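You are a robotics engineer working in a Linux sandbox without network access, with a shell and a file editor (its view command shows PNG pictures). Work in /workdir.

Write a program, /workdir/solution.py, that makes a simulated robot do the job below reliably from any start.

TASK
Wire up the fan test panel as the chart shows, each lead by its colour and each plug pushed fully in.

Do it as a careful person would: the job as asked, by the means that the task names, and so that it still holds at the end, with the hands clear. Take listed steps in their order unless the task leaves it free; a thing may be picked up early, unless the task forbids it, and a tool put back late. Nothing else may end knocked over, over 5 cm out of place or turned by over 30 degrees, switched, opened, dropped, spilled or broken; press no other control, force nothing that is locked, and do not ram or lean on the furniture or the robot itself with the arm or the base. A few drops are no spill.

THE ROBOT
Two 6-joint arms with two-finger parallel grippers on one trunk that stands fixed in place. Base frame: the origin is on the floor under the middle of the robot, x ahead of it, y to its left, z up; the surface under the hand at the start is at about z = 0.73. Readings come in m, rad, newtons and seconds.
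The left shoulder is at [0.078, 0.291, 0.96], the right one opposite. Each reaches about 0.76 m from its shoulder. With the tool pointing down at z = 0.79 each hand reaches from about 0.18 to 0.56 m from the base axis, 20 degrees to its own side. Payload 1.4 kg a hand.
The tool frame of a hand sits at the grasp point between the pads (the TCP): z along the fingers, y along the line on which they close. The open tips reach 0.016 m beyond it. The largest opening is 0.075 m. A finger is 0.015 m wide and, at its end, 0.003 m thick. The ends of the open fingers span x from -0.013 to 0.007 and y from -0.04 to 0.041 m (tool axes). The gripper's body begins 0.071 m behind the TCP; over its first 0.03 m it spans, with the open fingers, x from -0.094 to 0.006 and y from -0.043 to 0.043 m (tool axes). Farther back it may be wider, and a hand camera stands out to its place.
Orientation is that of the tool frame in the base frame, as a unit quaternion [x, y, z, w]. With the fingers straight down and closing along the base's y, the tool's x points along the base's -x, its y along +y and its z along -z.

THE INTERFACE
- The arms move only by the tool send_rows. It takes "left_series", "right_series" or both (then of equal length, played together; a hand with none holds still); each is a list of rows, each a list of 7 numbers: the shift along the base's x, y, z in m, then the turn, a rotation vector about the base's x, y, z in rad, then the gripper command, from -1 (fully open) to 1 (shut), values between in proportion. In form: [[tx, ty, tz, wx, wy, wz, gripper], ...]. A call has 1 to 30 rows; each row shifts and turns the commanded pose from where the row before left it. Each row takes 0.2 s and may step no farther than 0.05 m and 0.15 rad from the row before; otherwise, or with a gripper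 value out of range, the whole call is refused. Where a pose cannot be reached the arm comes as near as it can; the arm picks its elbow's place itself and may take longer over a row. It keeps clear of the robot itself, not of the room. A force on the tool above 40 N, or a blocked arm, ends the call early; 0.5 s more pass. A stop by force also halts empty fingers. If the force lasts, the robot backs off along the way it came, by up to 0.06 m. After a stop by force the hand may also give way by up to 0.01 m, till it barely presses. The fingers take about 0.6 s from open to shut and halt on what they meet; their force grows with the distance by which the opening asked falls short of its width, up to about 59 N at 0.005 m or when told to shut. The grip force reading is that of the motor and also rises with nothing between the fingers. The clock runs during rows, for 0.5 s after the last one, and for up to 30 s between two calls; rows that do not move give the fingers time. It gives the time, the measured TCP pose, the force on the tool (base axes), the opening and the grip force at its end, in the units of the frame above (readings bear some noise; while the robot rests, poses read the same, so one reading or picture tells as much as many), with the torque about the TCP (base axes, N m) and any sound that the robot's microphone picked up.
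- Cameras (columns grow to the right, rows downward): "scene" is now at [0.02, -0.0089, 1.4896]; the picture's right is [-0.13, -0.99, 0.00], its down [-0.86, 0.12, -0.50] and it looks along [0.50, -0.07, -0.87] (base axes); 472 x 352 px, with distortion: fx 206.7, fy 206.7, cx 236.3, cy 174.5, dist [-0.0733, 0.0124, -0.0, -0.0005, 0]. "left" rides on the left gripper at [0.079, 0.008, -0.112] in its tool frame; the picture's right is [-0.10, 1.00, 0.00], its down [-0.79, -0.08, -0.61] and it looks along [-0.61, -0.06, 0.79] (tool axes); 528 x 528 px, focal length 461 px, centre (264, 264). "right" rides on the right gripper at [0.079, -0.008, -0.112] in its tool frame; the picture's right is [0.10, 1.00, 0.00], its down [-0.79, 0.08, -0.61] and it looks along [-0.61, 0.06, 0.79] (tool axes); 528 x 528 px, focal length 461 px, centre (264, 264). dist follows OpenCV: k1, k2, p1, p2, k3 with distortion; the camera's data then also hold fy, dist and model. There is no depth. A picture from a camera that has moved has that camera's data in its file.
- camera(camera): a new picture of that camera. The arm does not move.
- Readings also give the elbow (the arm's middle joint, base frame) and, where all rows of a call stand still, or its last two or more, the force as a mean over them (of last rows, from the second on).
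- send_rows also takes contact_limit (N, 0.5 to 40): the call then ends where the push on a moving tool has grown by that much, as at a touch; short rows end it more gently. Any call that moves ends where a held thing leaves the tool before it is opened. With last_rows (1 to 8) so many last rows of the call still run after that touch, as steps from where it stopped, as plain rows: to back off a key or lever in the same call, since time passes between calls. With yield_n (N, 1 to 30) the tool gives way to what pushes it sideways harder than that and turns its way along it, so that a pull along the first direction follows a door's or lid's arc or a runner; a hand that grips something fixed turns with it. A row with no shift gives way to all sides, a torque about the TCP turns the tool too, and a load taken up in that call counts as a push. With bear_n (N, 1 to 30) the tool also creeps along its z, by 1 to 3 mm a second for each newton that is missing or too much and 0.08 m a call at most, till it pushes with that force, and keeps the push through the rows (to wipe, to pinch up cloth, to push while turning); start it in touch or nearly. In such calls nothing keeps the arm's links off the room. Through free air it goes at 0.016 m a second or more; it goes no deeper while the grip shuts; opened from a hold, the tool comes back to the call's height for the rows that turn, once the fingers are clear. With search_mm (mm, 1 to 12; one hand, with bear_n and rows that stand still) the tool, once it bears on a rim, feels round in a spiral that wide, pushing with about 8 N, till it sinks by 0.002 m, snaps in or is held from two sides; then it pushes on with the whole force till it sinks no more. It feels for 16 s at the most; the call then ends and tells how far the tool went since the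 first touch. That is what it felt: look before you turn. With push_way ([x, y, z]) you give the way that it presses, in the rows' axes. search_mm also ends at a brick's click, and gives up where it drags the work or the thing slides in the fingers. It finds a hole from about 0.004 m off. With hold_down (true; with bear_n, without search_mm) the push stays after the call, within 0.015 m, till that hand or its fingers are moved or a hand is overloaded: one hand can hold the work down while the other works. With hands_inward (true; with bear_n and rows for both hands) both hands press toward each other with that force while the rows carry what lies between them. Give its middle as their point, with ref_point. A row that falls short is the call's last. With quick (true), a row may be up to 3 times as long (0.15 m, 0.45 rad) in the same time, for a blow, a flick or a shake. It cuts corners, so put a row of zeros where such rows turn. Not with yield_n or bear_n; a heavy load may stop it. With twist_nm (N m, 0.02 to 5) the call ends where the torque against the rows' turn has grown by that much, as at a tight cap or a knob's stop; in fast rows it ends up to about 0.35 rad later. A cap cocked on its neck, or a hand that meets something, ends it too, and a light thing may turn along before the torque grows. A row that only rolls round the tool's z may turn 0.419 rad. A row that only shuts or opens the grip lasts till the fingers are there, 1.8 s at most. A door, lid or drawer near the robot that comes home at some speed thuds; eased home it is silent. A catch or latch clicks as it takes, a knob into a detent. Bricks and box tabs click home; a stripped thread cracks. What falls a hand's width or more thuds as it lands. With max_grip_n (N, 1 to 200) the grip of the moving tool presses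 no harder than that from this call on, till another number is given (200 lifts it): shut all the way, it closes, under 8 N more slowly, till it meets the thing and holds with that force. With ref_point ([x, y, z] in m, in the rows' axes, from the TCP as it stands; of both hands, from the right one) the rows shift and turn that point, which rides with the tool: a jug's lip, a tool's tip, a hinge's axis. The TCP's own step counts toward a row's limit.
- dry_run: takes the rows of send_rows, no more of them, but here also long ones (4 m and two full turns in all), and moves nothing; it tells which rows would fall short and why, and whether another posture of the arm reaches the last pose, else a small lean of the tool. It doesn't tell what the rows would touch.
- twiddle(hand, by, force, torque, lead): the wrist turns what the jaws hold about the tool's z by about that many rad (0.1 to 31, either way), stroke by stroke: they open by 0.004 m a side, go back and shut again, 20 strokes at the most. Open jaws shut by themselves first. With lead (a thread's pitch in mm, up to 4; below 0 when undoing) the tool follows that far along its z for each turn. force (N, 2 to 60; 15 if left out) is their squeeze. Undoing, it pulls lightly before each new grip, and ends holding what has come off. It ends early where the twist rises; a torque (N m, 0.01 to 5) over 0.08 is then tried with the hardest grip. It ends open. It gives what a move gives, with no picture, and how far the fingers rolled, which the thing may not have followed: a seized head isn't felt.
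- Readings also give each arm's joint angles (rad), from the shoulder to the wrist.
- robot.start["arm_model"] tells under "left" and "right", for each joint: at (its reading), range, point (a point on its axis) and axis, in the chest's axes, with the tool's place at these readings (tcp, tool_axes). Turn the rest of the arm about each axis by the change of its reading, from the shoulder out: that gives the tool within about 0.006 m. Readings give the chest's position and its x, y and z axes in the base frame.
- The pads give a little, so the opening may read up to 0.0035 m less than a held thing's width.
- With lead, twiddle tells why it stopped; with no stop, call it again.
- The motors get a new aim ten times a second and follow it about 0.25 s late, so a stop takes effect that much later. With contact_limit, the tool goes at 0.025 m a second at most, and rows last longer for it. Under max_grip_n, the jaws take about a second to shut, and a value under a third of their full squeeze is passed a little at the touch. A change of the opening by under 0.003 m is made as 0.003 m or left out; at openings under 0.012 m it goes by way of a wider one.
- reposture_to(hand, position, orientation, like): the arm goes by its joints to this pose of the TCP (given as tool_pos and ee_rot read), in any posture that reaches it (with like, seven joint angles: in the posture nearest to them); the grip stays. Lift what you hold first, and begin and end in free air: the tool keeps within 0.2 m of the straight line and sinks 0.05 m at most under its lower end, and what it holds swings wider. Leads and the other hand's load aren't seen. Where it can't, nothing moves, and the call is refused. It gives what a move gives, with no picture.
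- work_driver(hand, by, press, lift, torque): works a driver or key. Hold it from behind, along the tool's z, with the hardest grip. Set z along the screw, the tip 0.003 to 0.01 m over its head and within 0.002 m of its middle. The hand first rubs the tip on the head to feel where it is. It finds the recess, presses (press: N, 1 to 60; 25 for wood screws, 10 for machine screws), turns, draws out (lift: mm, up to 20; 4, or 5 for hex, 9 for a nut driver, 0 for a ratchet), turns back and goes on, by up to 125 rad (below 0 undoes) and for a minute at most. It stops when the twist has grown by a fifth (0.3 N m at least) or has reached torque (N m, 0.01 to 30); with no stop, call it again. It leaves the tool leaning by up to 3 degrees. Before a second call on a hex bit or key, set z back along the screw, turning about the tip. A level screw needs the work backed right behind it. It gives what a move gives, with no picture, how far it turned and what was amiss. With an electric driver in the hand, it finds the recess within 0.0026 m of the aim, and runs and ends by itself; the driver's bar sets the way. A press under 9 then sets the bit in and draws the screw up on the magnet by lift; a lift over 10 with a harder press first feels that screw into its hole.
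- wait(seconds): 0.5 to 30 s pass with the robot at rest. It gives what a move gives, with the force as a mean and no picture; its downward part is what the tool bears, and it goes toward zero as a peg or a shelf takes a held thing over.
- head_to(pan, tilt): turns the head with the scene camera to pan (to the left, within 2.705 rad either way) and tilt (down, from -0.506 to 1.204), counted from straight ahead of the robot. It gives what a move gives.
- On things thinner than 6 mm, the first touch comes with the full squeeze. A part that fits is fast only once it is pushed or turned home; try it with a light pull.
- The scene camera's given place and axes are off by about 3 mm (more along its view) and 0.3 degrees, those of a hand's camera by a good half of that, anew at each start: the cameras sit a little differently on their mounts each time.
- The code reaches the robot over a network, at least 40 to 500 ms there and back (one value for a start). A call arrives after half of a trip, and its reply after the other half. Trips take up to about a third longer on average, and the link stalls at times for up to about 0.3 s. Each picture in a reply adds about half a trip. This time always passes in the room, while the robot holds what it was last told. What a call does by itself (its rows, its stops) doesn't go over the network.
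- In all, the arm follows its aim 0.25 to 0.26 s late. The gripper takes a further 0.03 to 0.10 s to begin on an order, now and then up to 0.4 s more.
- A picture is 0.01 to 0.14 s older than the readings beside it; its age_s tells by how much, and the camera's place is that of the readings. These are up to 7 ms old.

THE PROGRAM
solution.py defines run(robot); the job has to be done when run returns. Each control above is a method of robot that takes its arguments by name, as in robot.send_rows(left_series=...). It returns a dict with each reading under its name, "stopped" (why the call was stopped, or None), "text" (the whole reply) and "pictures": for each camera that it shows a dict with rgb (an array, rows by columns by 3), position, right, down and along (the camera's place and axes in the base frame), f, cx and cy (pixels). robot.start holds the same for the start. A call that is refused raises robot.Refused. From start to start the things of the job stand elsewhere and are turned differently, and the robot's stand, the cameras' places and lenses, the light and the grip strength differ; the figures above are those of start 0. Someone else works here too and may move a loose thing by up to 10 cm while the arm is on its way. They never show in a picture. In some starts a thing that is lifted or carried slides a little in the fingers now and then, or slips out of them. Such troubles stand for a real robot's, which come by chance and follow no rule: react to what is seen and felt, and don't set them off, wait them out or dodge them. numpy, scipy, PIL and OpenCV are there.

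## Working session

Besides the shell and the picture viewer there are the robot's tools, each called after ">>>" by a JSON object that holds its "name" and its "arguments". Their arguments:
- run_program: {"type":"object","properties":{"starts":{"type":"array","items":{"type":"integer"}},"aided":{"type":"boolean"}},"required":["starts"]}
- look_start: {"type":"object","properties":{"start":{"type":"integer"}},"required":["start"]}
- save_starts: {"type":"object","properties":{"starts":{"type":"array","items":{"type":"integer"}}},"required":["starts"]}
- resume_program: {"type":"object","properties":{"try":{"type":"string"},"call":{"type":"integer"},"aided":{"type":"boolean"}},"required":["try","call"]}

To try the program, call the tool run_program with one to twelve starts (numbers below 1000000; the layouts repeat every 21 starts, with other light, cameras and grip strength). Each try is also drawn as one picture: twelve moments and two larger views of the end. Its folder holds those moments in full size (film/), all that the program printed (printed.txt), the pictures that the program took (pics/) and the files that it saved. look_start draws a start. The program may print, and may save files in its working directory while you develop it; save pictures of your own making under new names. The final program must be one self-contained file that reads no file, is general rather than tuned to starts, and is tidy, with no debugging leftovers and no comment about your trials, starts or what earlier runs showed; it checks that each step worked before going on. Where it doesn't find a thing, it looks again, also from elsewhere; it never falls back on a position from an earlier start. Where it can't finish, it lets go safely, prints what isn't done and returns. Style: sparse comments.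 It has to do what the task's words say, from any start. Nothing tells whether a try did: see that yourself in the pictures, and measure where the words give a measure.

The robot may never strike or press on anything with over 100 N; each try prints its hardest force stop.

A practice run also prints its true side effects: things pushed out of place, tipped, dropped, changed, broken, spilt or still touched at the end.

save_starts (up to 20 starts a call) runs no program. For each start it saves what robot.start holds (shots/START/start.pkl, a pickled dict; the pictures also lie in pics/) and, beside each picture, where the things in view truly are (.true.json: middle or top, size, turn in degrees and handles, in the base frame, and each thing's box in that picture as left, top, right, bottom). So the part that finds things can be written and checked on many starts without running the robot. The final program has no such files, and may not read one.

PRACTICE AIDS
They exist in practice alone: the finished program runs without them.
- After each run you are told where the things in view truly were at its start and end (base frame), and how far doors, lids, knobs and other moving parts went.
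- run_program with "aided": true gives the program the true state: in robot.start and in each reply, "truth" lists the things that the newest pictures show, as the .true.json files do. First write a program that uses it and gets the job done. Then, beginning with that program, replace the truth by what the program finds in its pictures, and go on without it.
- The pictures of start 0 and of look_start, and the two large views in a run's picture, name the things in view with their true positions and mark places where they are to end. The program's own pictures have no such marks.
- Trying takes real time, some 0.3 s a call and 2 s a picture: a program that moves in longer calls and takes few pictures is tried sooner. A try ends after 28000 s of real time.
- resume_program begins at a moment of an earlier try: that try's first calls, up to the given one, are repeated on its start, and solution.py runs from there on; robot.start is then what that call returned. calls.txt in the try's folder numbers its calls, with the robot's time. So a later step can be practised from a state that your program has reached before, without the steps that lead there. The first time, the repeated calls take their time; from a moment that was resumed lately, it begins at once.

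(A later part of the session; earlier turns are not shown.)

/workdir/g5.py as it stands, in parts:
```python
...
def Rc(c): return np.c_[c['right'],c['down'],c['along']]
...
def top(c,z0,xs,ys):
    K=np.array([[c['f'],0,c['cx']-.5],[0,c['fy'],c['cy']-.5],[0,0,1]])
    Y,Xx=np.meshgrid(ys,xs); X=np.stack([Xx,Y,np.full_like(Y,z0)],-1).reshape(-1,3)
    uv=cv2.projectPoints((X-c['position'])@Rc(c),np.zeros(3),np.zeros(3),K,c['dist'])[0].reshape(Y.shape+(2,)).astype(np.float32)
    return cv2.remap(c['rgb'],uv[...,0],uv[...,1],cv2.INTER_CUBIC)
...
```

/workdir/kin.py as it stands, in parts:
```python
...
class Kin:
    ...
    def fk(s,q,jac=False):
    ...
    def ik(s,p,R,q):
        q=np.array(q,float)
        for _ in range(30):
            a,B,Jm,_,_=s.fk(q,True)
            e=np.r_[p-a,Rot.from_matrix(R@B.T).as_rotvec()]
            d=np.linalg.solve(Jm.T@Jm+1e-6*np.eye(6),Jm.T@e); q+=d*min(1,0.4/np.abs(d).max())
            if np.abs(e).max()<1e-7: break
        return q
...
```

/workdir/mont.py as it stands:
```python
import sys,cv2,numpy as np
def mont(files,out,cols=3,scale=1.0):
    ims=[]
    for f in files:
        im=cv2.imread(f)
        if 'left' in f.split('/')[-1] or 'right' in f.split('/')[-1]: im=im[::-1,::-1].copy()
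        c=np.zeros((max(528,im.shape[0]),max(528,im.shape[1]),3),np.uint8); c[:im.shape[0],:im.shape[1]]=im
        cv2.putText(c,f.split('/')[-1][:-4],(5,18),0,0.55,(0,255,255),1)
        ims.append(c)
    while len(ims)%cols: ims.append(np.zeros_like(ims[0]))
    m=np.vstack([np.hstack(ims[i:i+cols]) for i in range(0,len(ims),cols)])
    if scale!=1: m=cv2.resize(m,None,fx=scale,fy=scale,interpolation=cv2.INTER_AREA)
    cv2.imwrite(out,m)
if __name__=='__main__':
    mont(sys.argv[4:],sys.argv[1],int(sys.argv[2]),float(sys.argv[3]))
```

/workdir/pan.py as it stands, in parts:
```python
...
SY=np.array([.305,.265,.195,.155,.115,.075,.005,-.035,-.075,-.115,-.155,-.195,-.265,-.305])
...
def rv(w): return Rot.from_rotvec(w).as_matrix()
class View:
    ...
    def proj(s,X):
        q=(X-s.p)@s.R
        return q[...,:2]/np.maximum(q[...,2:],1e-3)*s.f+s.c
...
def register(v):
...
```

View /workdir/v/a.png

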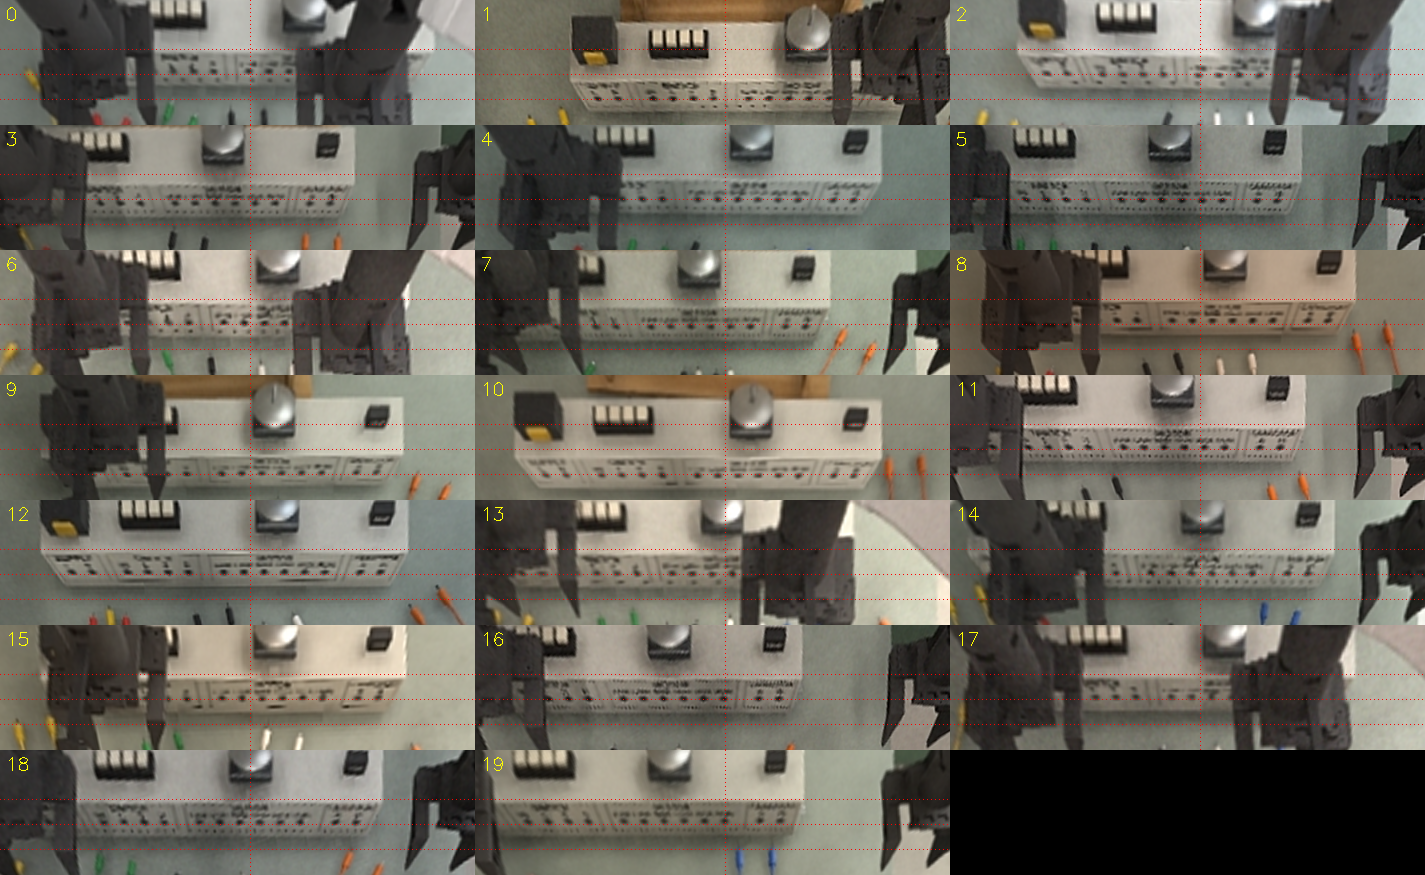

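```bash
cd /workdir; cat > g6.py <<'EOF'
from g5 import *
def find_panel(c):
    xs=np.arange(.35,.80,.002); ys=np.arange(-.75,.75,.002)
    g=np.log(top(c,0.77,xs,ys).astype(np.float32).mean(2)+5)
    d=np.clip(gaussian_filter(g,(1.5,6))-gaussian_filter(g,(1.5,1.5)),-.12,.12)
    b=gaussian_filter(g,(2,4))
    best=[]
    for yaw in np.radians(np.arange(-8,8.1,1)):
        def acc(im,pts):
            o=0
            for dx,dy in pts:
                o=o+np.roll(im,(-int(round((dx-dy*np.sin(yaw))/.002)),-int(round(dy*np.cos(yaw)/.002))),(0,1))
            return o/len(pts)
        s=acc(d,[(0,y) for y in SY])-acc(d,[(0,y+k*.02) for y in SY for k in (-1,1)])
        s=s+0.1*np.clip(acc(b,[(.05,y) for y in SY])-acc(b,[(.028,y) for y in SY]),-.3,.3)+0.1*np.clip(acc(b,[(-.014,y) for y in SY])-acc(b,[(-.032,y) for y in SY]),-.3,.3)
        i,j=np.unravel_index(s.argmax(),s.shape); best.append((s[i,j],xs[i],ys[j],yaw))
    return max(best)
if __name__=='__main__':
    for s in range(20):
        c=pickle.load(open(f'shots/{s}/start.pkl','rb'))['pictures']['scene']
        print(s,np.round(find_panel(c),3).tolist())
    obs={}
    for s in (0,2,10):
        log=pickle.load(open(f'runs/004_start{s}/log.pkl','rb'))
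        K={h:Kin(log[0][1]['arm_model'][h]) for h in ('left','right')}
        obs[s]=[K,[]]; cmd={}
        for l in log:
            if l[0]=='go': r=l[2]; cmd.update(l[1])
            if l[0]=='cam':
                h=l[1]; c=l[2]['pictures'][h]
                if h=='scene': f=find_panel(c); print(f); O=np.array([f[1],f[2],.73]); continue
                v=View(c,Rc(c),c['position']-O); R0,p0=v.R,v.p
                res=register(v)
                if res is None: print('none'); continue
                D,L,o=res
                dR=v.R@R0.T; tcp=np.array(r[h+'_tool_pos'])-O
                Rt=Rot.from_quat(r[h+'_ee_rot']).as_matrix()
                q=K[h].ik(tcp+O,Rt,np.array(r[h+'_joint angles'])[J]); qc=K[h].ik(*cmd[h],q)
                print(h[0],len(D[0]),len(L[0]),'rot',np.degrees(Rot.from_matrix(dR).as_rotvec()),'tcp',(v.p+dR@(tcp-p0)-tcp)*1000,'rms',np.std(v.proj(D[0])-D[1]).round(2),'mount',Rt.T@(p0-tcp)*1000)
                obs[s][1].append(dict(h=h,q=q,qc=qc,R0=R0,p0=p0+O,R=v.R,p=v.p,O=O,info=o.jac.T@o.jac))
    pickle.dump(obs,open('obs.pkl','wb'))
EOF
python3 g6.py
```

```text
0 [0.155, 0.558, 0.154, 0.017]
1 [0.255, 0.504, -0.05, 0.0]
2 [0.207, 0.55, -0.004, 0.0]
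3 [0.262, 0.542, 0.144, 0.017]
4 [0.227, 0.552, 0.052, 0.0]
5 [0.281, 0.55, 0.154, 0.0]
6 [0.18, 0.556, 0.164, -0.017]
7 [0.255, 0.548, 0.144, 0.0]
8 [0.235, 0.56, 0.05, 0.0]
9 [0.229, 0.504, 0.052, 0.0]
10 [0.274, 0.498, 0.052, 0.0]
11 [0.247, 0.558, 0.15, 0.0]
12 [0.291, 0.556, 0.048, 0.0]
13 [0.194, 0.554, 0.256, -0.017]
14 [0.198, 0.554, 0.096, 0.0]
15 [0.226, 0.556, 0.05, 0.0]
16 [0.253, 0.554, 0.204, 0.0]
17 [0.156, 0.558, 0.05, 0.017]
18 [0.264, 0.556, 0.094, 0.0]
19 [0.27, 0.558, 0.196, 0.0]
(np.float32(0.2841759), np.float64(0.5580000000000002), np.float64(6.661338147750939e-16), np.float64(0.0))
l 6 93 rot [-2.32 -3.62  0.63] tcp [ 3.32 -0.42  6.39] rms 0.08 mount [  78.17    7.91 -111.5 ]
r 6 83 rot [ 0.54 -0.6   0.7 ] tcp [ 7.33 -2.27 -1.02] rms 0.05 mount [  78.79   -7.44 -111.77]
l 7 117 rot [-2.65 -3.02  1.37] tcp [ 4.11 -3.82  1.77] rms 0.08 mount [  78.1     7.93 -111.87]
r 7 120 rot [ 0.74 -0.23  0.37] tcp [ 7.66 -2.7  -2.57] rms 0.06 mount [  78.81   -7.26 -112.64]
l 7 81 rot [-1.22 -3.68  1.19] tcp [4.88 1.55 3.33] rms 0.07 mount [  78.88    9.07 -111.64]
r 5 95 rot [ 0.75 -1.04  0.62] tcp [ 9.94 -0.17 -1.6 ] rms 0.06 mount [  78.78   -7.82 -111.98]
l 3 36 rot [-2.86 -3.18  1.34] tcp [ 4.92 -4.79  2.76] rms 0.03 mount [  78.44    6.62 -111.43]
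r 3 32 rot [ 0.94 -0.03  0.45] tcp [ 6.4  -3.27 -2.48] rms 0.01 mount [  79.04   -7.62 -111.95]
l 5 81 rot [-2.96 -3.45  0.92] tcp [ 2.74 -6.97  2.8 ] rms 0.05 mount [  79.94    8.52 -110.87]
r 5 64 rot [ 0.75 -0.24  0.89] tcp [ 7.4  -0.49 -2.39] rms 0.03 mount [  78.87   -7.71 -111.87]
l 5 72 rot [-2.41 -3.28  0.51] tcp [ 2.54 -3.86  5.17] rms 0.06 mount [  77.44    9.02 -110.11]
r 5 66 rot [ 0.54 -0.32  0.87] tcp [ 8.07 -1.87 -1.83] rms 0.04 mount [  78.78   -7.14 -112.33]
l 5 73 rot [-2.63 -3.27  0.49] tcp [ 3.67 -3.62  5.19] rms 0.07 mount [  78.44    8.42 -111.24]
r 5 66 rot [ 0.61 -0.35  0.9 ] tcp [ 7.89 -1.18 -1.55] rms 0.05 mount [  78.97   -9.13 -111.02]
l 5 71 rot [-2.63 -3.23  0.56] tcp [ 3.51 -3.43  5.05] rms 0.07 mount [  78.26    8.42 -111.36]
r 5 65 rot [ 0.65 -0.25  0.83] tcp [ 8.04 -1.69 -1.88] rms 0.06 mount [  78.6    -8.01 -112.02]
l 5 72 rot [-2.56 -3.24  0.61] tcp [ 3.88 -3.1   5.14] rms 0.06 mount [  78.53    8.23 -111.36]
r 5 68 rot [ 0.54 -0.29  0.86] tcp [ 7.83 -1.5  -1.56] rms 0.05 mount [  78.65   -7.73 -111.83]
l 5 72 rot [-2.57 -3.31  0.72] tcp [ 3.64 -2.98  5.09] rms 0.11 mount [  78.2     8.39 -110.98]
r 5 68 rot [ 0.59 -0.29  0.9 ] tcp [ 8.07 -1.68 -1.66] rms 0.06 mount [  78.57   -7.61 -112.13]
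l 8 115 rot [-3.27 -2.05  1.06] tcp [ 2.21 -4.3   3.26] rms 0.05 mount [  78.36    7.19 -111.67]
l 6 70 rot [-3.44 -1.57  1.17] tcp [ 0.66 -5.09  1.81] rms 0.08 mount [  80.31    9.96 -109.81]
l 7 109 rot [-2.7  -0.7   1.29] tcp [-2.95 -2.93 -4.3 ] rms 0.06 mount [  82.87   10.78 -108.88]
r 7 106 rot [0.47 0.05 0.66] tcp [ 8.81 -2.96 -3.11] rms 0.03 mount [  78.43   -7.65 -111.62]
r 5 67 rot [0.07 0.43 0.47] tcp [ 8.66 -4.55 -5.39] rms 0.1 mount [  79.54   -6.86 -112.31]
r 7 109 rot [0.06 0.33 0.44] tcp [ 8.37 -3.04 -5.69] rms 0.04 mount [  79.33   -7.93 -111.68]
(np.float32(0.28112033), np.float64(0.5500000000000002), np.float64(-0.0019999999999993356), np.float64(0.0))
l 6 82 rot [ 2.42  0.57 -1.32] tcp [-3.36  1.61 -3.79] rms 0.07 mount [  80.77    7.66 -109.89]
r 6 84 rot [ 2.97 -4.22 -5.2 ] tcp [-0.91  0.16  6.72] rms 0.09 mount [  79.12   -7.83 -111.56]
l 7 119 rot [ 2.32  0.08 -2.03] tcp [-2.76  2.37 -2.19] rms 0.08 mount [  77.78    7.33 -111.53]
r 7 120 rot [ 1.91 -4.25 -5.63] tcp [-0.39  3.31 -0.08] rms 0.08 mount [  78.64   -7.95 -111.86]
l 4 78 rot [ 1.97  0.46 -2.05] tcp [-2.17 -1.2  -2.12] rms 0.06 mount [  78.85    8.93 -111.76]
none
l 3 37 rot [ 2.39  0.46 -1.81] tcp [-3.16  0.43 -2.72] rms 0.06 mount [  78.44    6.71 -111.81]
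r 3 40 rot [ 2.52 -5.13 -5.44] tcp [3.05 2.09 2.02] rms 0.09 mount [  79.37   -6.91 -111.83]
l 4 73 rot [ 2.64  0.4  -1.56] tcp [-2.63 -0.53 -2.4 ] rms 0.06 mount [  78.57    7.68 -111.32]
r 5 73 rot [ 3.42 -5.25 -4.97] tcp [-0.27  4.97  2.91] rms 0.06 mount [  80.9    -8.53 -111.92]
l 5 67 rot [ 2.55  0.4  -1.83] tcp [-2.72 -0.23 -3.17] rms 0.08 mount [  78.17    7.66 -109.87]
r 5 73 rot [ 2.87 -4.13 -5.08] tcp [0.37 3.35 4.54] rms 0.07 mount [  76.61   -7.21 -111.53]
l 5 66 rot [ 2.42  0.46 -1.89] tcp [-2.63 -0.81 -3.35] rms 0.08 mount [  78.77    7.85 -110.84]
r 5 72 rot [ 2.93 -4.17 -4.99] tcp [0.44 3.39 5.03] rms 0.07 mount [  78.69   -8.53 -111.62]
l 5 67 rot [ 2.49  0.47 -1.78] tcp [-2.95 -0.51 -3.44] rms 0.1 mount [  78.05    7.64 -111.15]
r 5 71 rot [ 3.   -4.23 -5.02] tcp [0.36 3.31 4.85] rms 0.06 mount [  78.81   -7.72 -111.78]
l 5 68 rot [ 2.53  0.43 -1.73] tcp [-2.66 -0.31 -3.19] rms 0.12 mount [  78.39    7.62 -111.32]
r 5 72 rot [ 2.86 -4.18 -5.04] tcp [0.21 3.01 4.83] rms 0.06 mount [  78.56   -7.45 -111.91]
l 5 66 rot [ 2.54  0.41 -1.73] tcp [-2.93 -0.6  -3.37] rms 0.13 mount [  78.31    8.09 -111.02]
r 5 75 rot [ 2.9  -4.19 -4.99] tcp [0.64 2.59 4.86] rms 0.07 mount [  79.02   -8.47 -111.32]
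l 7 113 rot [ 2.74 -0.35 -1.66] tcp [ 0.18  2.89 -3.64] rms 0.06 mount [  78.34    6.93 -111.65]
l 5 66 rot [ 3.07 -0.44 -1.59] tcp [-1.    3.88 -4.95] rms 0.07 mount [  77.94    7.5  -111.52]
l 7 112 rot [ 2.91 -0.78 -1.72] tcp [ 0.5   3.87 -5.06] rms 0.07 mount [  78.36    7.9  -111.16]
r 7 109 rot [ 3.23 -3.15 -5.34] tcp [-2.71  5.78  1.66] rms 0.06 mount [  78.6    -7.8  -112.08]
r 5 79 rot [ 5.77 -4.63 -5.05] tcp [ 2.53 12.29 11.94] rms 0.13 mount [  74.47   -4.84 -115.08]
r 6 97 rot [ 2.19 -2.19 -5.47] tcp [-10.49  -0.04 -11.61] rms 0.07 mount [  87.27  -14.06 -109.96]
(np.float32(0.27630314), np.float64(0.4960000000000001), np.float64(0.05200000000000071), np.float64(0.0))
l 6 98 rot [-0.7  -1.13  1.49] tcp [-9.58  2.93  3.21] rms 0.09 mount [  78.94    8.58 -110.55]
r 4 66 rot [-1.8   2.58  0.4 ] tcp [-5.06 -0.48 -7.56] rms 0.08 mount [  78.89   -6.77 -111.83]
l 8 115 rot [-0.01 -1.21  1.63] tcp [-7.5   2.18  2.01] rms 0.06 mount [  78.71    8.14 -111.57]
r 7 88 rot [-2.54  2.11  0.95] tcp [-3.56 -4.53 -3.56] rms 0.04 mount [  78.79   -7.49 -112.11]
l 8 123 rot [-0.04 -0.72  1.45] tcp [-7.13  3.1   2.9 ] rms 0.1 mount [  79.99    9.53 -111.87]
r 4 92 rot [-0.93  2.83  1.22] tcp [-4.74  5.2  -4.33] rms 0.08 mount [  78.83   -8.13 -112.11]
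l 5 75 rot [-0.32 -1.4   1.67] tcp [-7.03  1.34  2.37] rms 0.07 mount [  79.23    7.02 -111.47]
none
l 5 97 rot [-0.54 -1.49  1.41] tcp [-8.59  0.01  2.28] rms 0.06 mount [  78.88    7.84 -111.49]
r 3 51 rot [-2.47  2.22  0.74] tcp [-4.38 -1.74 -5.72] rms 0.1 mount [  78.7    -7.37 -111.6 ]
l 4 67 rot [-0.33 -1.06  1.48] tcp [-8.92  1.08  2.97] rms 0.08 mount [  78.54    8.52 -111.27]
r 4 61 rot [-2.25  2.58  0.98] tcp [-4.6  -0.29 -5.95] rms 0.12 mount [  77.98   -7.24 -110.42]
l 4 66 rot [-0.4  -1.03  1.41] tcp [-8.98  0.89  2.98] rms 0.09 mount [  78.62    8.14 -111.78]
r 4 61 rot [-2.1  2.6  1. ] tcp [-4.6   0.3  -5.81] rms 0.12 mount [  78.75   -7.74 -111.95]
l 4 66 rot [-0.46 -1.01  1.46] tcp [-9.02  0.65  2.84] rms 0.08 mount [  78.62    8.52 -111.29]
r 4 59 rot [-2.15  2.63  0.95] tcp [-4.74  0.14 -6.11] rms 0.13 mount [  78.72   -7.62 -111.89]
l 4 68 rot [-0.34 -1.03  1.47] tcp [-8.88  1.3   2.77] rms 0.09 mount [  78.64    8.41 -111.53]
r 4 59 rot [-2.15  2.63  0.93] tcp [-4.54  0.29 -5.84] rms 0.12 mount [  79.57   -7.62 -110.65]
l 4 66 rot [-0.39 -1.14  1.6 ] tcp [-9.01  1.67  2.96] rms 0.07 mount [  78.43    8.54 -111.29]
r 3 59 rot [-2.16  2.62  0.86] tcp [-4.71  0.11 -5.84] rms 0.14 mount [  78.32   -7.4  -111.75]
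l 7 98 rot [-0.06 -0.97  1.55] tcp [-8.04  3.04  0.9 ] rms 0.08 mount [  78.38    8.17 -111.54]
l 5 57 rot [-0.18 -0.9   1.52] tcp [-7.53  3.22 -1.96] rms 0.11 mount [  78.66    8.24 -111.89]
l 8 103 rot [ 0.04 -1.15  1.7 ] tcp [-8.16  2.   -2.22] rms 0.1 mount [  79.43    9.56 -111.28]
r 8 93 rot [-3.21  1.62  0.82] tcp [-2.39 -6.89 -6.  ] rms 0.05 mount [  78.83   -6.38 -111.52]
r 4 59 rot [-4.14  1.48  0.88] tcp [ -2.66 -10.65 -10.85] rms 0.14 mount [  81.53   -9.8  -111.24]
r 7 95 rot [-3.95  0.71  0.81] tcp [ 1.02 -9.74 -7.43] rms 0.03 mount [  79.7    -7.26 -111.53]
```

```bash
cd /workdir; cat > g7.py <<'EOF'
from g5 import *
M={}
for h in ('left','right'):
    a=[];b=[]
    for s in range(20):
        d=pickle.load(open(f'shots/{s}/start.pkl','rb')); c=d['pictures'][h]
        Rt=Rot.from_quat(d[h+'_ee_rot']).as_matrix(); k=Kin(d['arm_model'][h])
        a.append(Rt.T@(c['position']-d[h+'_tool_pos'])); b.append(Rt.T@Rc(c))
    a=np.array(a); m=Rot.from_matrix(b).mean(); print(h,a.mean(0)*1000,a.std(0)*1000,np.degrees((Rot.from_matrix(b)*m.inv()).as_rotvec().std(0)),m.as_rotvec().round(5).tolist())
    M[h]=(a.mean(0),m.as_matrix())
obs=pickle.load(open('obs.pkl','rb'))
def grav(K,q):
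    p,R,Jm,A,P=K.fk(q,True)
    pts=[(P[1]+P[2])/2,(P[2]+P[3])/2,P[4],p-R[:,2]*.11-R[:,0]*.044]; ms=[1.2,1.0,.6,.8]; first=[1,2,3,5]
    t=np.zeros(6)
    for c,m,f in zip(pts,ms,first):
        for j in range(f+1): t[j]+=A[j]@np.cross(c-P[j],[0,0,-9.8*m])
    return t
for s,(K,ob) in obs.items():
    good=[]
    for o in ob:
        h=o['h']; Rt=o['R0']@M[h][1].T; pt=o['p0']-Rt@M[h][0]
        q=K[h].ik(pt,Rot.from_matrix(Rt).as_matrix(),o['q']); o['mv']=abs(q-o['q']).max(); o['q']=q; o['g']=grav(K[h],q); o['tcp']=pt
        if o['mv']<0.02: good.append(o)
    def res(x,show=False,use=(1,1,1)):
        r=[]
        for o in good:
            h=o['h']; y=x[4:34] if h=='left' else x[34:]
            p,R=K[h].fk(o['q']+y[:6]+use[0]*y[12:18]*o['g']+use[1]*y[18:24]*np.clip((o['qc']-o['q'])/.005,-1,1)+use[2]*y[24:30]*np.clip((o['qc']-o['q'])/.02,-2,2))
            pc=p+R@(M[h][0]+y[6:9]); Rm=R@rv(y[9:12])@M[h][1]
            W=rv([0,0,x[3]]); pc=W@(pc-o['O']-x[:3]); Rm=W@Rm
            w=Rot.from_matrix(Rm@o['R'].T).as_rotvec(); e=pc-o['p']+np.cross(w,o['tcp']-o['p0'])
            r+=[w/np.radians(.1),e/.0003]
            if show: print(h[0],np.degrees(w),e*1000,round(o['mv'],3))
        sg=np.r_[[.05]*6,[.0015]*3,[.003]*3,[.005]*6,[.003]*6,[.003]*6]
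        r.append(x/np.r_[.01,.01,.01,.01,sg,sg])
        return np.concatenate(r)
    for use in [(0,0,0),(1,0,0),(1,1,0),(1,0,1)]:
        o=least_squares(res,np.zeros(64),x_scale=.01,kwargs=dict(use=use),loss='soft_l1',f_scale=2)
        f=o.fun[:-64].reshape(-1,6)
        print(s,use,'rms deg',f[:,:3].std(0)*.1,'mm',f[:,3:].std(0)*.3)
        if use==(1,1,0):
            print(' base',o.x[:4]*1000)
            for y in (o.x[4:34],o.x[34:]): print('  dq deg',np.degrees(y[:6]),'mount',y[6:12]*1000,'sag',y[12:18]*1000,'back',y[18:24]*1000)
EOF
python3 g7.py
```

```text
left [  79.07    7.93 -111.64] [0.82 0.83 0.2 ] [0.04 0.08 0.04] [-0.49619, -0.54785, 1.60146]
right [  79.     -7.66 -112.08] [0.45 0.37 0.2 ] [0.05 0.06 0.04] [-0.53342, -0.48402, 1.41544]
0 (0, 0, 0) rms deg [0.3  0.18 0.16] mm [0.7  1.49 1.81]
0 (1, 0, 0) rms deg [0.21 0.15 0.17] mm [0.72 1.07 1.4 ]
0 (1, 1, 0) rms deg [0.12 0.11 0.09] mm [0.66 0.71 0.35]
 base [  0.81 -11.07   5.43  20.37]
  dq deg [ 0.67 -0.77 -2.61 -2.92 -1.43  0.96] mount [ 0.69  1.   -3.97 -0.59 -5.43 -0.51] sag [-0.    1.47  8.68  0.32  3.    0.  ] back [-3.04 -6.84 -3.07 -1.12 -0.96 -0.08]
  dq deg [-1.62 -1.01 -1.11 -0.22 -1.04 -0.96] mount [-1.65 -2.34 -0.06  2.05 -2.37  0.9 ] sag [-0.    1.63  3.97  3.48  0.23  0.  ] back [-2.37 -2.68 -0.55 -0.36 -0.53 -0.14]
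0 (1, 0, 1) rms deg [0.11 0.09 0.1 ] mm [0.59 0.69 0.34]
2 (0, 0, 0) rms deg [0.2  0.1  0.15] mm [0.29 1.02 0.83]
2 (1, 0, 0) rms deg [0.12 0.12 0.16] mm [0.33 0.8  0.47]
2 (1, 1, 0) rms deg [0.1  0.11 0.09] mm [0.24 0.48 0.3 ]
 base [  6.68  17.99   6.09 -25.91]
  dq deg [-1.24 -0.72 -0.99  1.43  1.53 -2.2 ] mount [ 0.7   0.52 -0.94 -1.44 -2.28 -0.1 ] sag [ 0.    1.23  2.46 -0.41 -0.85 -0.  ] back [-3.31 -1.7  -0.16 -0.36 -1.22 -0.95]
  dq deg [ 1.63 -1.59 -0.82 -3.36  0.71  5.56] mount [-1.55  0.93 -1.52  1.52 -2.58 -0.14] sag [-0.    1.93  3.87 -3.1   1.45 -0.  ] back [-1.79 -1.45 -0.44 -0.12 -0.    0.51]
2 (1, 0, 1) rms deg [0.11 0.1  0.1 ] mm [0.27 0.5  0.25]
10 (0, 0, 0) rms deg [0.25 0.11 0.13] mm [0.47 0.99 1.46]
10 (1, 0, 0) rms deg [0.16 0.17 0.13] mm [0.45 0.76 0.71]
10 (1, 1, 0) rms deg [0.13 0.15 0.09] mm [0.39 0.59 0.23]
 base [ -0.2  -15.73   3.75  31.52]
  dq deg [ 1.92 -0.97 -1.08 -0.83  0.44  1.56] mount [ 0.51  0.74 -5.25 -1.41 -6.5  -0.43] sag [ 0.    1.89  4.91  4.32 -2.58 -0.  ] back [-2.66 -3.55 -0.55 -0.43 -1.11 -1.18]
  dq deg [-1.17 -1.19 -0.06  2.74  1.17 -0.66] mount [-0.01  0.99 -0.25  1.28 -4.55 -0.51] sag [0.   1.62 3.42 2.14 0.23 0.  ] back [-2.69 -1.56  0.47 -0.17 -0.36 -1.16]
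10 (1, 0, 1) rms deg [0.13 0.16 0.1 ] mm [0.43 0.59 0.3 ]
```

```bash
cd /workdir; cat > g8.py <<'EOF'
from g5 import *
np.set_printoptions(precision=1,formatter={'float':lambda x:'%5.1f'%x})
for s in (0,2):
  log=pickle.load(open(f'runs/004_start{s}/log.pkl','rb'))
  K={h:Kin(log[0][1]['arm_model'][h]) for h in ('left','right')}
  for h in ('left','right')[:2 if s==0 else 1]:
    prev=K[h].at; n=0
    for l in log:
        if l[0] in('go','wait'):
            r=l[2] if l[0]=='go' else l[1]
            if l[0]=='go' and h not in l[1]: continue
            q=K[h].ik(np.array(r[h+'_tool_pos']),Rot.from_quat(r[h+'_ee_rot']).as_matrix(),np.array(r[h+'_joint angles'])[J])
            if l[0]=='go': pc=l[1][h]; qc=K[h].ik(*pc,q)
            n+=1
            if 7<=n<=26: print(s,h[0],l[0][0],'%5.1f'%r['time'],'asked',(qc-prev)*1000,'moved',(q-prev)*1000,'lag',(qc-q)*1000,'err',(r[h+'_tool_pos']-pc[0])*1000)
            prev=q
EOF
python3 g8.py
```

```text
0 l g  18.8 asked [-97.5 670.4 -507.9 -212.5 -190.1 -29.1] moved [-89.5 657.4 -490.8 -204.8 -180.3 -26.6] lag [ -8.0  13.1 -17.1  -7.7  -9.7  -2.5] err [ -6.6   0.0   0.1]
0 l g  20.3 asked [ -6.3  16.3 -30.3   9.9  -6.2  -0.8] moved [ -3.7   8.3 -18.8   3.6  -3.0   0.6] lag [ -2.6   8.0 -11.4   6.2  -3.1  -1.4] err [ -1.8  -0.1   0.4]
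0 l g  21.4 asked [-19.0  27.5 -22.9  -4.9 -20.3 -30.3] moved [-13.6  18.4 -11.0  -2.8 -14.0 -24.7] lag [ -5.4   9.1 -11.9  -2.1  -6.3  -5.5] err [ -3.8  -0.5   0.3]
0 l g  22.3 asked [ 24.0 -43.5 105.8 -65.6   4.6  29.0] moved [ 17.0 -24.5  93.9 -51.7   2.4  15.4] lag [  7.0 -19.0  11.9 -13.9   2.2  13.6] err [ -0.9   3.4  -4.8]
0 l g  23.3 asked [-17.1  19.9 -95.5  58.1   9.6  12.0] moved [ -9.6   8.6 -89.6  52.0   2.9   6.6] lag [ -7.5  11.3  -6.0   6.1   6.7   5.4] err [ -0.2  -4.1   3.1]
0 l g  24.9 asked [ -0.1  14.1  -4.9  -2.8  -2.4 -13.1] moved [  3.1   6.6   1.9  -3.5   2.3  -5.3] lag [ -3.1   7.5  -6.8   0.7  -4.7  -7.7] err [ -1.4  -0.5   1.2]
0 l g  25.9 asked [  6.5 -15.1  26.7 -15.0   9.9  16.0] moved [  2.4  -5.4  22.4  -9.0  -0.1   7.0] lag [  4.1  -9.7   4.2  -6.0  10.0   9.0] err [ -1.2   0.7  -3.1]
0 l g  26.9 asked [ 10.1 -12.9 -28.9  53.3  24.9  22.1] moved [  3.9  -3.0  -8.8  38.1  19.4  11.8] lag [  6.3  -9.8 -20.1  15.2   5.6  10.3] err [ -4.7   3.4  -8.4]
0 l g  27.8 asked [ -7.0   9.2 -15.5 -44.1   4.1 -28.8] moved [ -3.4   0.2  -8.4 -34.1   1.5 -23.0] lag [ -3.6   8.9  -7.1 -10.0   2.6  -5.9] err [ -4.1  -1.1   0.9]
0 l g  29.5 asked [-10.7  12.0 -15.0   7.2 -22.9 -13.8] moved [ -5.5   2.3  -2.6   1.5 -13.6  -6.5] lag [ -5.2   9.7 -12.4   5.7  -9.3  -7.3] err [ -2.0  -0.4   0.9]
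0 l g  30.4 asked [ -3.5 -11.5  12.4  15.3 -16.8  23.5] moved [ -0.5  -2.3   5.2   5.0 -11.0  16.7] lag [ -3.1  -9.2   7.2  10.3  -5.7   6.8] err [  3.7  -1.0  -1.0]
0 l g  31.4 asked [ 26.7 -29.5 -13.7  36.1   9.4  16.9] moved [ 21.1 -16.9  -1.2  28.0   5.5   6.2] lag [  5.6 -12.7 -12.5   8.2   3.9  10.6] err [ -3.7   3.3  -7.9]
0 l g  32.3 asked [-35.0  30.5 -27.1 -20.9 -12.1 -49.9] moved [-27.9  17.3 -17.9 -15.8  -5.1 -42.1] lag [ -7.1  13.2  -9.1  -5.1  -7.0  -7.8] err [ -3.1  -1.4   2.5]
0 l g  34.0 asked [ 13.3   9.6 -11.5  13.1   6.6  20.5] moved [  6.9   3.0  -3.4   7.6   3.1  14.9] lag [  6.3   6.6  -8.2   5.5   3.5   5.6] err [ -0.3   2.4   0.7]
0 l g  34.9 asked [-25.5  -6.8  28.4 -28.1 -27.2  -6.3] moved [-17.2  -2.0  16.5 -19.0 -19.7  -1.0] lag [ -8.2  -4.8  11.9  -9.1  -7.5  -5.4] err [  1.1  -2.7   0.8]
0 l g  35.8 asked [ 22.2 -32.8  33.8  14.0  43.3  31.5] moved [ 14.4 -21.0  28.5   5.6  38.3  21.4] lag [  7.8 -11.8   5.4   8.3   5.1  10.0] err [  2.8   2.1  -2.6]
0 l g  36.8 asked [ -5.5  18.1  -6.6 -27.7 -14.6 -23.4] moved [ -2.6   4.5   0.1 -18.2 -11.9 -19.3] lag [ -3.0  13.6  -6.7  -9.5  -2.7  -4.1] err [ -3.0  -0.2   2.9]
0 l w  39.2 asked [ -3.0  13.6  -6.7  -9.5  -2.7  -4.1] moved [ -1.9   0.6  -1.9   1.2  -0.4   0.2] lag [ -1.1  13.0  -4.8 -10.7  -2.3  -4.3] err [ -2.5   0.4   3.1]
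0 l w  40.9 asked [ -1.1  13.0  -4.8 -10.7  -2.3  -4.3] moved [ -0.1   0.3  -0.5   0.2  -0.0  -0.1] lag [ -1.0  12.7  -4.3 -10.9  -2.3  -4.2] err [ -2.4   0.4   3.1]
0 l w  42.6 asked [ -1.0  12.7  -4.3 -10.9  -2.3  -4.2] moved [  0.2  -1.2   2.4  -3.1   0.5  -0.0] lag [ -1.2  13.9  -6.7  -7.8  -2.8  -4.2] err [ -2.4   0.4   3.1]
0 r g  18.8 asked [-102.9 669.6 -511.5 -216.1 -198.7 -36.3] moved [-95.0 655.7 -503.4 -200.7 -189.7 -29.7] lag [ -7.9  13.9  -8.1 -15.4  -9.1  -6.5] err [ -5.0   0.7   2.4]
0 r g  20.3 asked [ -6.2  17.1 -21.2   2.2  -5.5  -4.8] moved [  1.2   7.2 -16.3   5.3   1.0  -1.3] lag [ -7.4   9.9  -4.9  -3.1  -6.6  -3.6] err [ -1.7   1.7   2.4]
0 r g  21.4 asked [-23.8  29.5 -16.4 -14.2 -23.7 -32.4] moved [-19.3  18.2 -11.6  -1.0 -19.8 -25.0] lag [ -4.5  11.2  -4.8 -13.2  -3.9  -7.4] err [ -3.5   0.7   2.4]
0 r g  22.3 asked [ 24.8 -41.4 112.9 -76.8   7.0  27.2] moved [ 17.9 -22.7 101.1 -63.1   3.0  24.2] lag [  7.0 -18.7  11.9 -13.7   4.0   3.0] err [ -0.9  -2.6  -4.7]
0 r g  23.3 asked [-17.2  20.1 -95.6  58.4  11.4   1.4] moved [ -9.0   6.4 -95.9  57.6   7.2   2.1] lag [ -8.2  13.7   0.3   0.8   4.3  -0.6] err [  1.2   4.6   5.5]
0 r g  24.9 asked [ -0.7  16.6   1.4  -8.1  -4.8 -19.2] moved [  0.5  10.7  -1.4   0.5  -2.9 -10.6] lag [ -1.2   5.9   2.8  -8.6  -2.0  -8.5] err [ -0.2   0.5   2.6]
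0 r g  25.9 asked [  8.4 -16.8  36.3 -24.3  12.7  15.2] moved [  4.5  -1.2  13.2  -4.6   5.5  10.0] lag [  3.9 -15.6  23.1 -19.7   7.2   5.2] err [  1.8  -0.1  -1.1]
0 r g  26.9 asked [  9.9 -18.7 -10.1  39.6  22.1  18.3] moved [  4.7  -3.7  -3.5  38.6  13.9  12.1] lag [  5.2 -15.0  -6.6   1.0   8.3   6.2] err [ -4.0  -2.1  -7.6]
0 r g  27.8 asked [ -8.1   4.0  -2.0 -58.3   6.8 -32.9] moved [ -3.3   1.2  -5.6 -36.3   7.9 -21.9] lag [ -4.8   2.8   3.6 -22.1  -1.1 -10.9] err [ -3.8   1.3   0.7]
0 r g  29.5 asked [-11.9   5.9  -4.3  -4.8 -26.6 -18.9] moved [ -4.2   0.9  -4.1   3.3 -15.7  -9.1] lag [ -7.7   4.9  -0.2  -8.1 -10.9  -9.8] err [ -1.6   1.4   1.5]
0 r g  30.4 asked [ -6.0 -16.3  24.5   1.5 -18.3  21.0] moved [ -1.1  -0.9   1.7   5.2 -10.5  17.9] lag [ -4.9 -15.4  22.8  -3.7  -7.9   3.1] err [  5.2   2.0  -0.0]
0 r g  31.4 asked [ 24.8 -35.8   2.0  22.1   7.3  13.1] moved [ 20.5 -15.0  -0.1  27.1   5.5   9.8] lag [  4.3 -20.7   2.1  -5.0   1.8   3.3] err [ -2.6  -2.5  -7.8]
0 r g  32.3 asked [-36.2  22.5 -12.5 -34.1 -14.2 -57.2] moved [-30.7  11.7 -13.2 -19.6  -7.8 -48.7] lag [ -5.6  10.8   0.7 -14.5  -6.4  -8.5] err [ -1.9   1.2   3.7]
0 r g  34.0 asked [ 14.8   7.2  -1.7   3.8   7.2  19.7] moved [  6.9   1.9  -1.1   6.6   3.5  16.8] lag [  7.9   5.3  -0.5  -2.8   3.7   2.9] err [  0.5  -2.7   1.8]
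0 r g  34.9 asked [-23.9  -8.1  36.1 -36.5 -27.0  -9.0] moved [-16.0  -0.9  17.5 -22.7 -17.7  -4.3] lag [ -7.9  -7.2  18.5 -13.8  -9.2  -4.7] err [  2.2   2.5   1.4]
0 r g  35.8 asked [ 22.6 -35.1  40.4   9.3  41.6  32.2] moved [ 16.1 -17.1  27.5   7.3  38.3  25.5] lag [  6.5 -18.0  12.9   2.0   3.3   6.7] err [  3.2  -1.6  -3.3]
0 r g  36.8 asked [ -6.8  11.9   1.0 -34.1 -16.4 -26.8] moved [ -6.4   1.6  -0.5 -24.0 -15.3 -23.0] lag [ -0.5  10.3   1.5 -10.0  -1.1  -3.8] err [ -0.4   0.1   3.8]
0 r w  39.2 asked [ -0.5  10.3   1.5 -10.0  -1.1  -3.8] moved [  0.8   0.4  -0.7   0.9   2.7   2.3] lag [ -1.3   9.9   2.2 -10.9  -3.7  -6.1] err [ -0.4   0.1   3.8]
0 r w  40.9 asked [ -1.3   9.9   2.2 -10.9  -3.7  -6.1] moved [ -0.1   0.3  -0.5   0.2  -0.0  -0.1] lag [ -1.3   9.6   2.7 -11.1  -3.7  -6.0] err [ -0.3   0.1   3.8]
0 r w  42.6 asked [ -1.3   9.6   2.7 -11.1  -3.7  -6.0] moved [ -0.3  -0.1   0.1  -0.1  -0.1  -0.2] lag [ -1.0   9.7   2.5 -11.0  -3.6  -5.8] err [ -0.3  -0.0   3.8]
2 l g  22.9 asked [-101.8 670.3 -517.6 -218.8 -190.8 -33.8] moved [-96.0 653.1 -506.1 -214.7 -183.8 -29.6] lag [ -5.8  17.2 -11.5  -4.1  -6.9  -4.2] err [ -3.1  -0.6   3.4]
2 l g  25.2 asked [ -4.1  20.4 -24.6  13.4  -3.4  -2.5] moved [  0.1  16.4 -23.0   8.8   1.0  -2.1] lag [ -4.1   4.0  -1.7   4.6  -4.4  -0.4] err [  0.7  -1.2   1.4]
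2 l g  26.2 asked [-20.6  23.5 -13.1  -6.5 -21.5 -29.3] moved [-19.9  11.0  -5.0  -0.9 -22.5 -27.1] lag [ -0.7  12.5  -8.1  -5.6   0.9  -2.2] err [ -2.6   0.1   2.4]
2 l g  27.3 asked [ 28.7 -40.1 109.5 -69.1  11.8  32.4] moved [ 23.3 -17.3  90.9 -47.8   9.6  22.8] lag [  5.3 -22.8  18.6 -21.3   2.2   9.6] err [ -0.8   2.5  -4.9]
2 l g  28.4 asked [-18.8  16.0 -88.8  50.7   9.6   8.0] moved [-12.6   2.5 -83.9  39.5   3.2   4.8] lag [ -6.2  13.5  -4.9  11.2   6.4   3.2] err [  1.8  -4.1   4.6]
2 l g  30.8 asked [  1.3  16.4  -3.8   2.4  -2.7 -15.3] moved [  4.6   9.3  -5.9   5.9   3.1  -7.8] lag [ -3.4   7.1   2.1  -3.5  -5.8  -7.5] err [  0.8  -1.0   3.2]
2 l g  31.8 asked [  6.3 -15.6  35.6 -19.2   8.8  16.2] moved [  2.4  -2.2  16.2  -7.2   1.2  10.8] lag [  3.8 -13.4  19.4 -12.0   7.6   5.4] err [  2.5  -0.2  -0.8]
2 l g  33.0 asked [  9.8 -16.5 -13.8  47.3  22.5  18.5] moved [  5.9  -1.2  -6.2  43.8  17.1  12.9] lag [  3.9 -15.3  -7.5   3.5   5.4   5.6] err [ -3.8   2.0  -7.8]
2 l g  34.0 asked [ -9.3   3.6  -2.9 -55.9   3.9 -33.5] moved [ -4.6   0.8  -4.0 -41.9  -0.1 -24.0] lag [ -4.7   2.8   1.2 -13.9   4.0  -9.5] err [ -3.0  -2.3   0.5]
2 l g  36.5 asked [-11.8   5.9  -6.7   3.3 -21.5 -17.4] moved [ -6.5   0.8  -5.9   6.2 -13.6  -5.5] lag [ -5.3   5.1  -0.8  -2.9  -7.8 -11.9] err [ -0.5  -1.3   1.7]
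2 l g  37.7 asked [ -3.6 -16.1  23.9   6.7 -15.3  18.9] moved [ -0.0  -0.6  12.1   3.1 -10.2   9.1] lag [ -3.6 -15.5  11.8   3.6  -5.1   9.7] err [  2.9  -1.0  -2.6]
2 l g  38.7 asked [ 26.2 -35.8  -9.1  29.5  10.1  19.8] moved [ 22.8 -19.6  -2.0  23.5   7.0  11.2] lag [  3.4 -16.2  -7.1   6.0   3.0   8.6] err [ -2.9   2.2  -7.9]
2 l g  39.8 asked [-37.2  27.0 -21.6 -23.1 -13.0 -51.9] moved [-31.5   6.4  -7.4 -17.2  -4.2 -46.1] lag [ -5.7  20.6 -14.2  -5.9  -8.7  -5.9] err [ -3.9  -0.2   4.0]
2 l g  42.2 asked [ 14.7  17.0 -16.6  12.4   4.9  22.4] moved [  8.3   2.0  -2.0   3.2   4.7  15.7] lag [  6.4  15.0 -14.6   9.2   0.2   6.7] err [ -0.5   3.1   2.5]
2 l g  43.5 asked [-25.4   1.5  22.0 -24.4 -30.5  -5.2] moved [-22.9   0.2  17.9 -15.8 -27.3  -2.6] lag [ -2.5   1.3   4.1  -8.6  -3.2  -2.6] err [ -0.4  -0.5   1.1]
2 l g  44.9 asked [ 28.0 -26.6  26.0  14.6  47.6  34.2] moved [ 23.2 -14.1  23.6   7.8  45.0  29.1] lag [  4.8 -12.5   2.4   6.7   2.6   5.1] err [  1.1   1.5  -3.7]
2 l g  46.0 asked [ -8.5  17.4  -9.4 -29.3 -17.1 -28.3] moved [ -5.9   6.5  -1.3 -24.2 -14.9 -26.5] lag [ -2.7  10.9  -8.2  -5.2  -2.2  -1.9] err [ -2.9  -0.1   1.7]
2 l w  49.0 asked [ -2.7  10.9  -8.2  -5.2  -2.2  -1.9] moved [ -0.6   0.6   0.1  -0.7  -0.2  -0.5] lag [ -2.1  10.3  -8.2  -4.5  -1.9  -1.3] err [ -2.8   0.1   1.5]
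2 l w  50.9 asked [ -2.1  10.3  -8.2  -4.5  -1.9  -1.3] moved [  0.2   0.2  -0.8   0.6   0.1   0.2] lag [ -2.3  10.1  -7.5  -5.1  -2.0  -1.5] err [ -2.7   0.0   1.6]
2 l w  52.7 asked [ -2.3  10.1  -7.5  -5.1  -2.0  -1.5] moved [ -0.1   0.3  -0.5   0.2  -0.0  -0.1] lag [ -2.2   9.8  -7.0  -5.2  -2.0  -1.4] err [ -2.6   0.0   1.6]
```

```bash
cd /workdir; cat > g9.py <<'EOF'
from g5 import *
rows=[]
for s in (0,2,10):
    log=pickle.load(open(f'runs/004_start{s}/log.pkl','rb'))
    P=[l for l in log if l[0]=='cam' and l[1]!='scene']
    row=[]
    for h in ('left','right'):
        p=[l[2]['pictures'][h]['rgb'][::-1,::-1,::-1] for l in P if l[1]==h]
        for im,x0 in ((p[0],110),(p[0],345),(p[1],225)):
            c=cv2.resize(im[270:350,x0:x0+70],None,fx=4,fy=4,interpolation=cv2.INTER_CUBIC); c[::40,::4]=(0,0,255); c[::4,::40]=(0,0,255)
            row.append(c)
    rows.append(np.hstack(row))
cv2.imwrite('v/a.png',np.vstack(rows))
EOF
python3 g9.py; P=runs/004_start2/pics; ls $P | grep png | head -20 | tr '\n' ' '; python3 mont.py v/b.png 4 0.75 $(ls $P/*_left.png $P/*_right.png | sort | sed -n 3,14p)
```

```text
000_left.png 000_right.png 000_scene.png 003_scene.png 005_left.png 006_right.png 009_left.png 010_right.png 012_left.png 013_right.png 016_left.png 017_right.png 019_left.png 020_right.png 023_left.png 024_right.png 030_left.png 031_right.png 037_left.png 038_right.png 
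```

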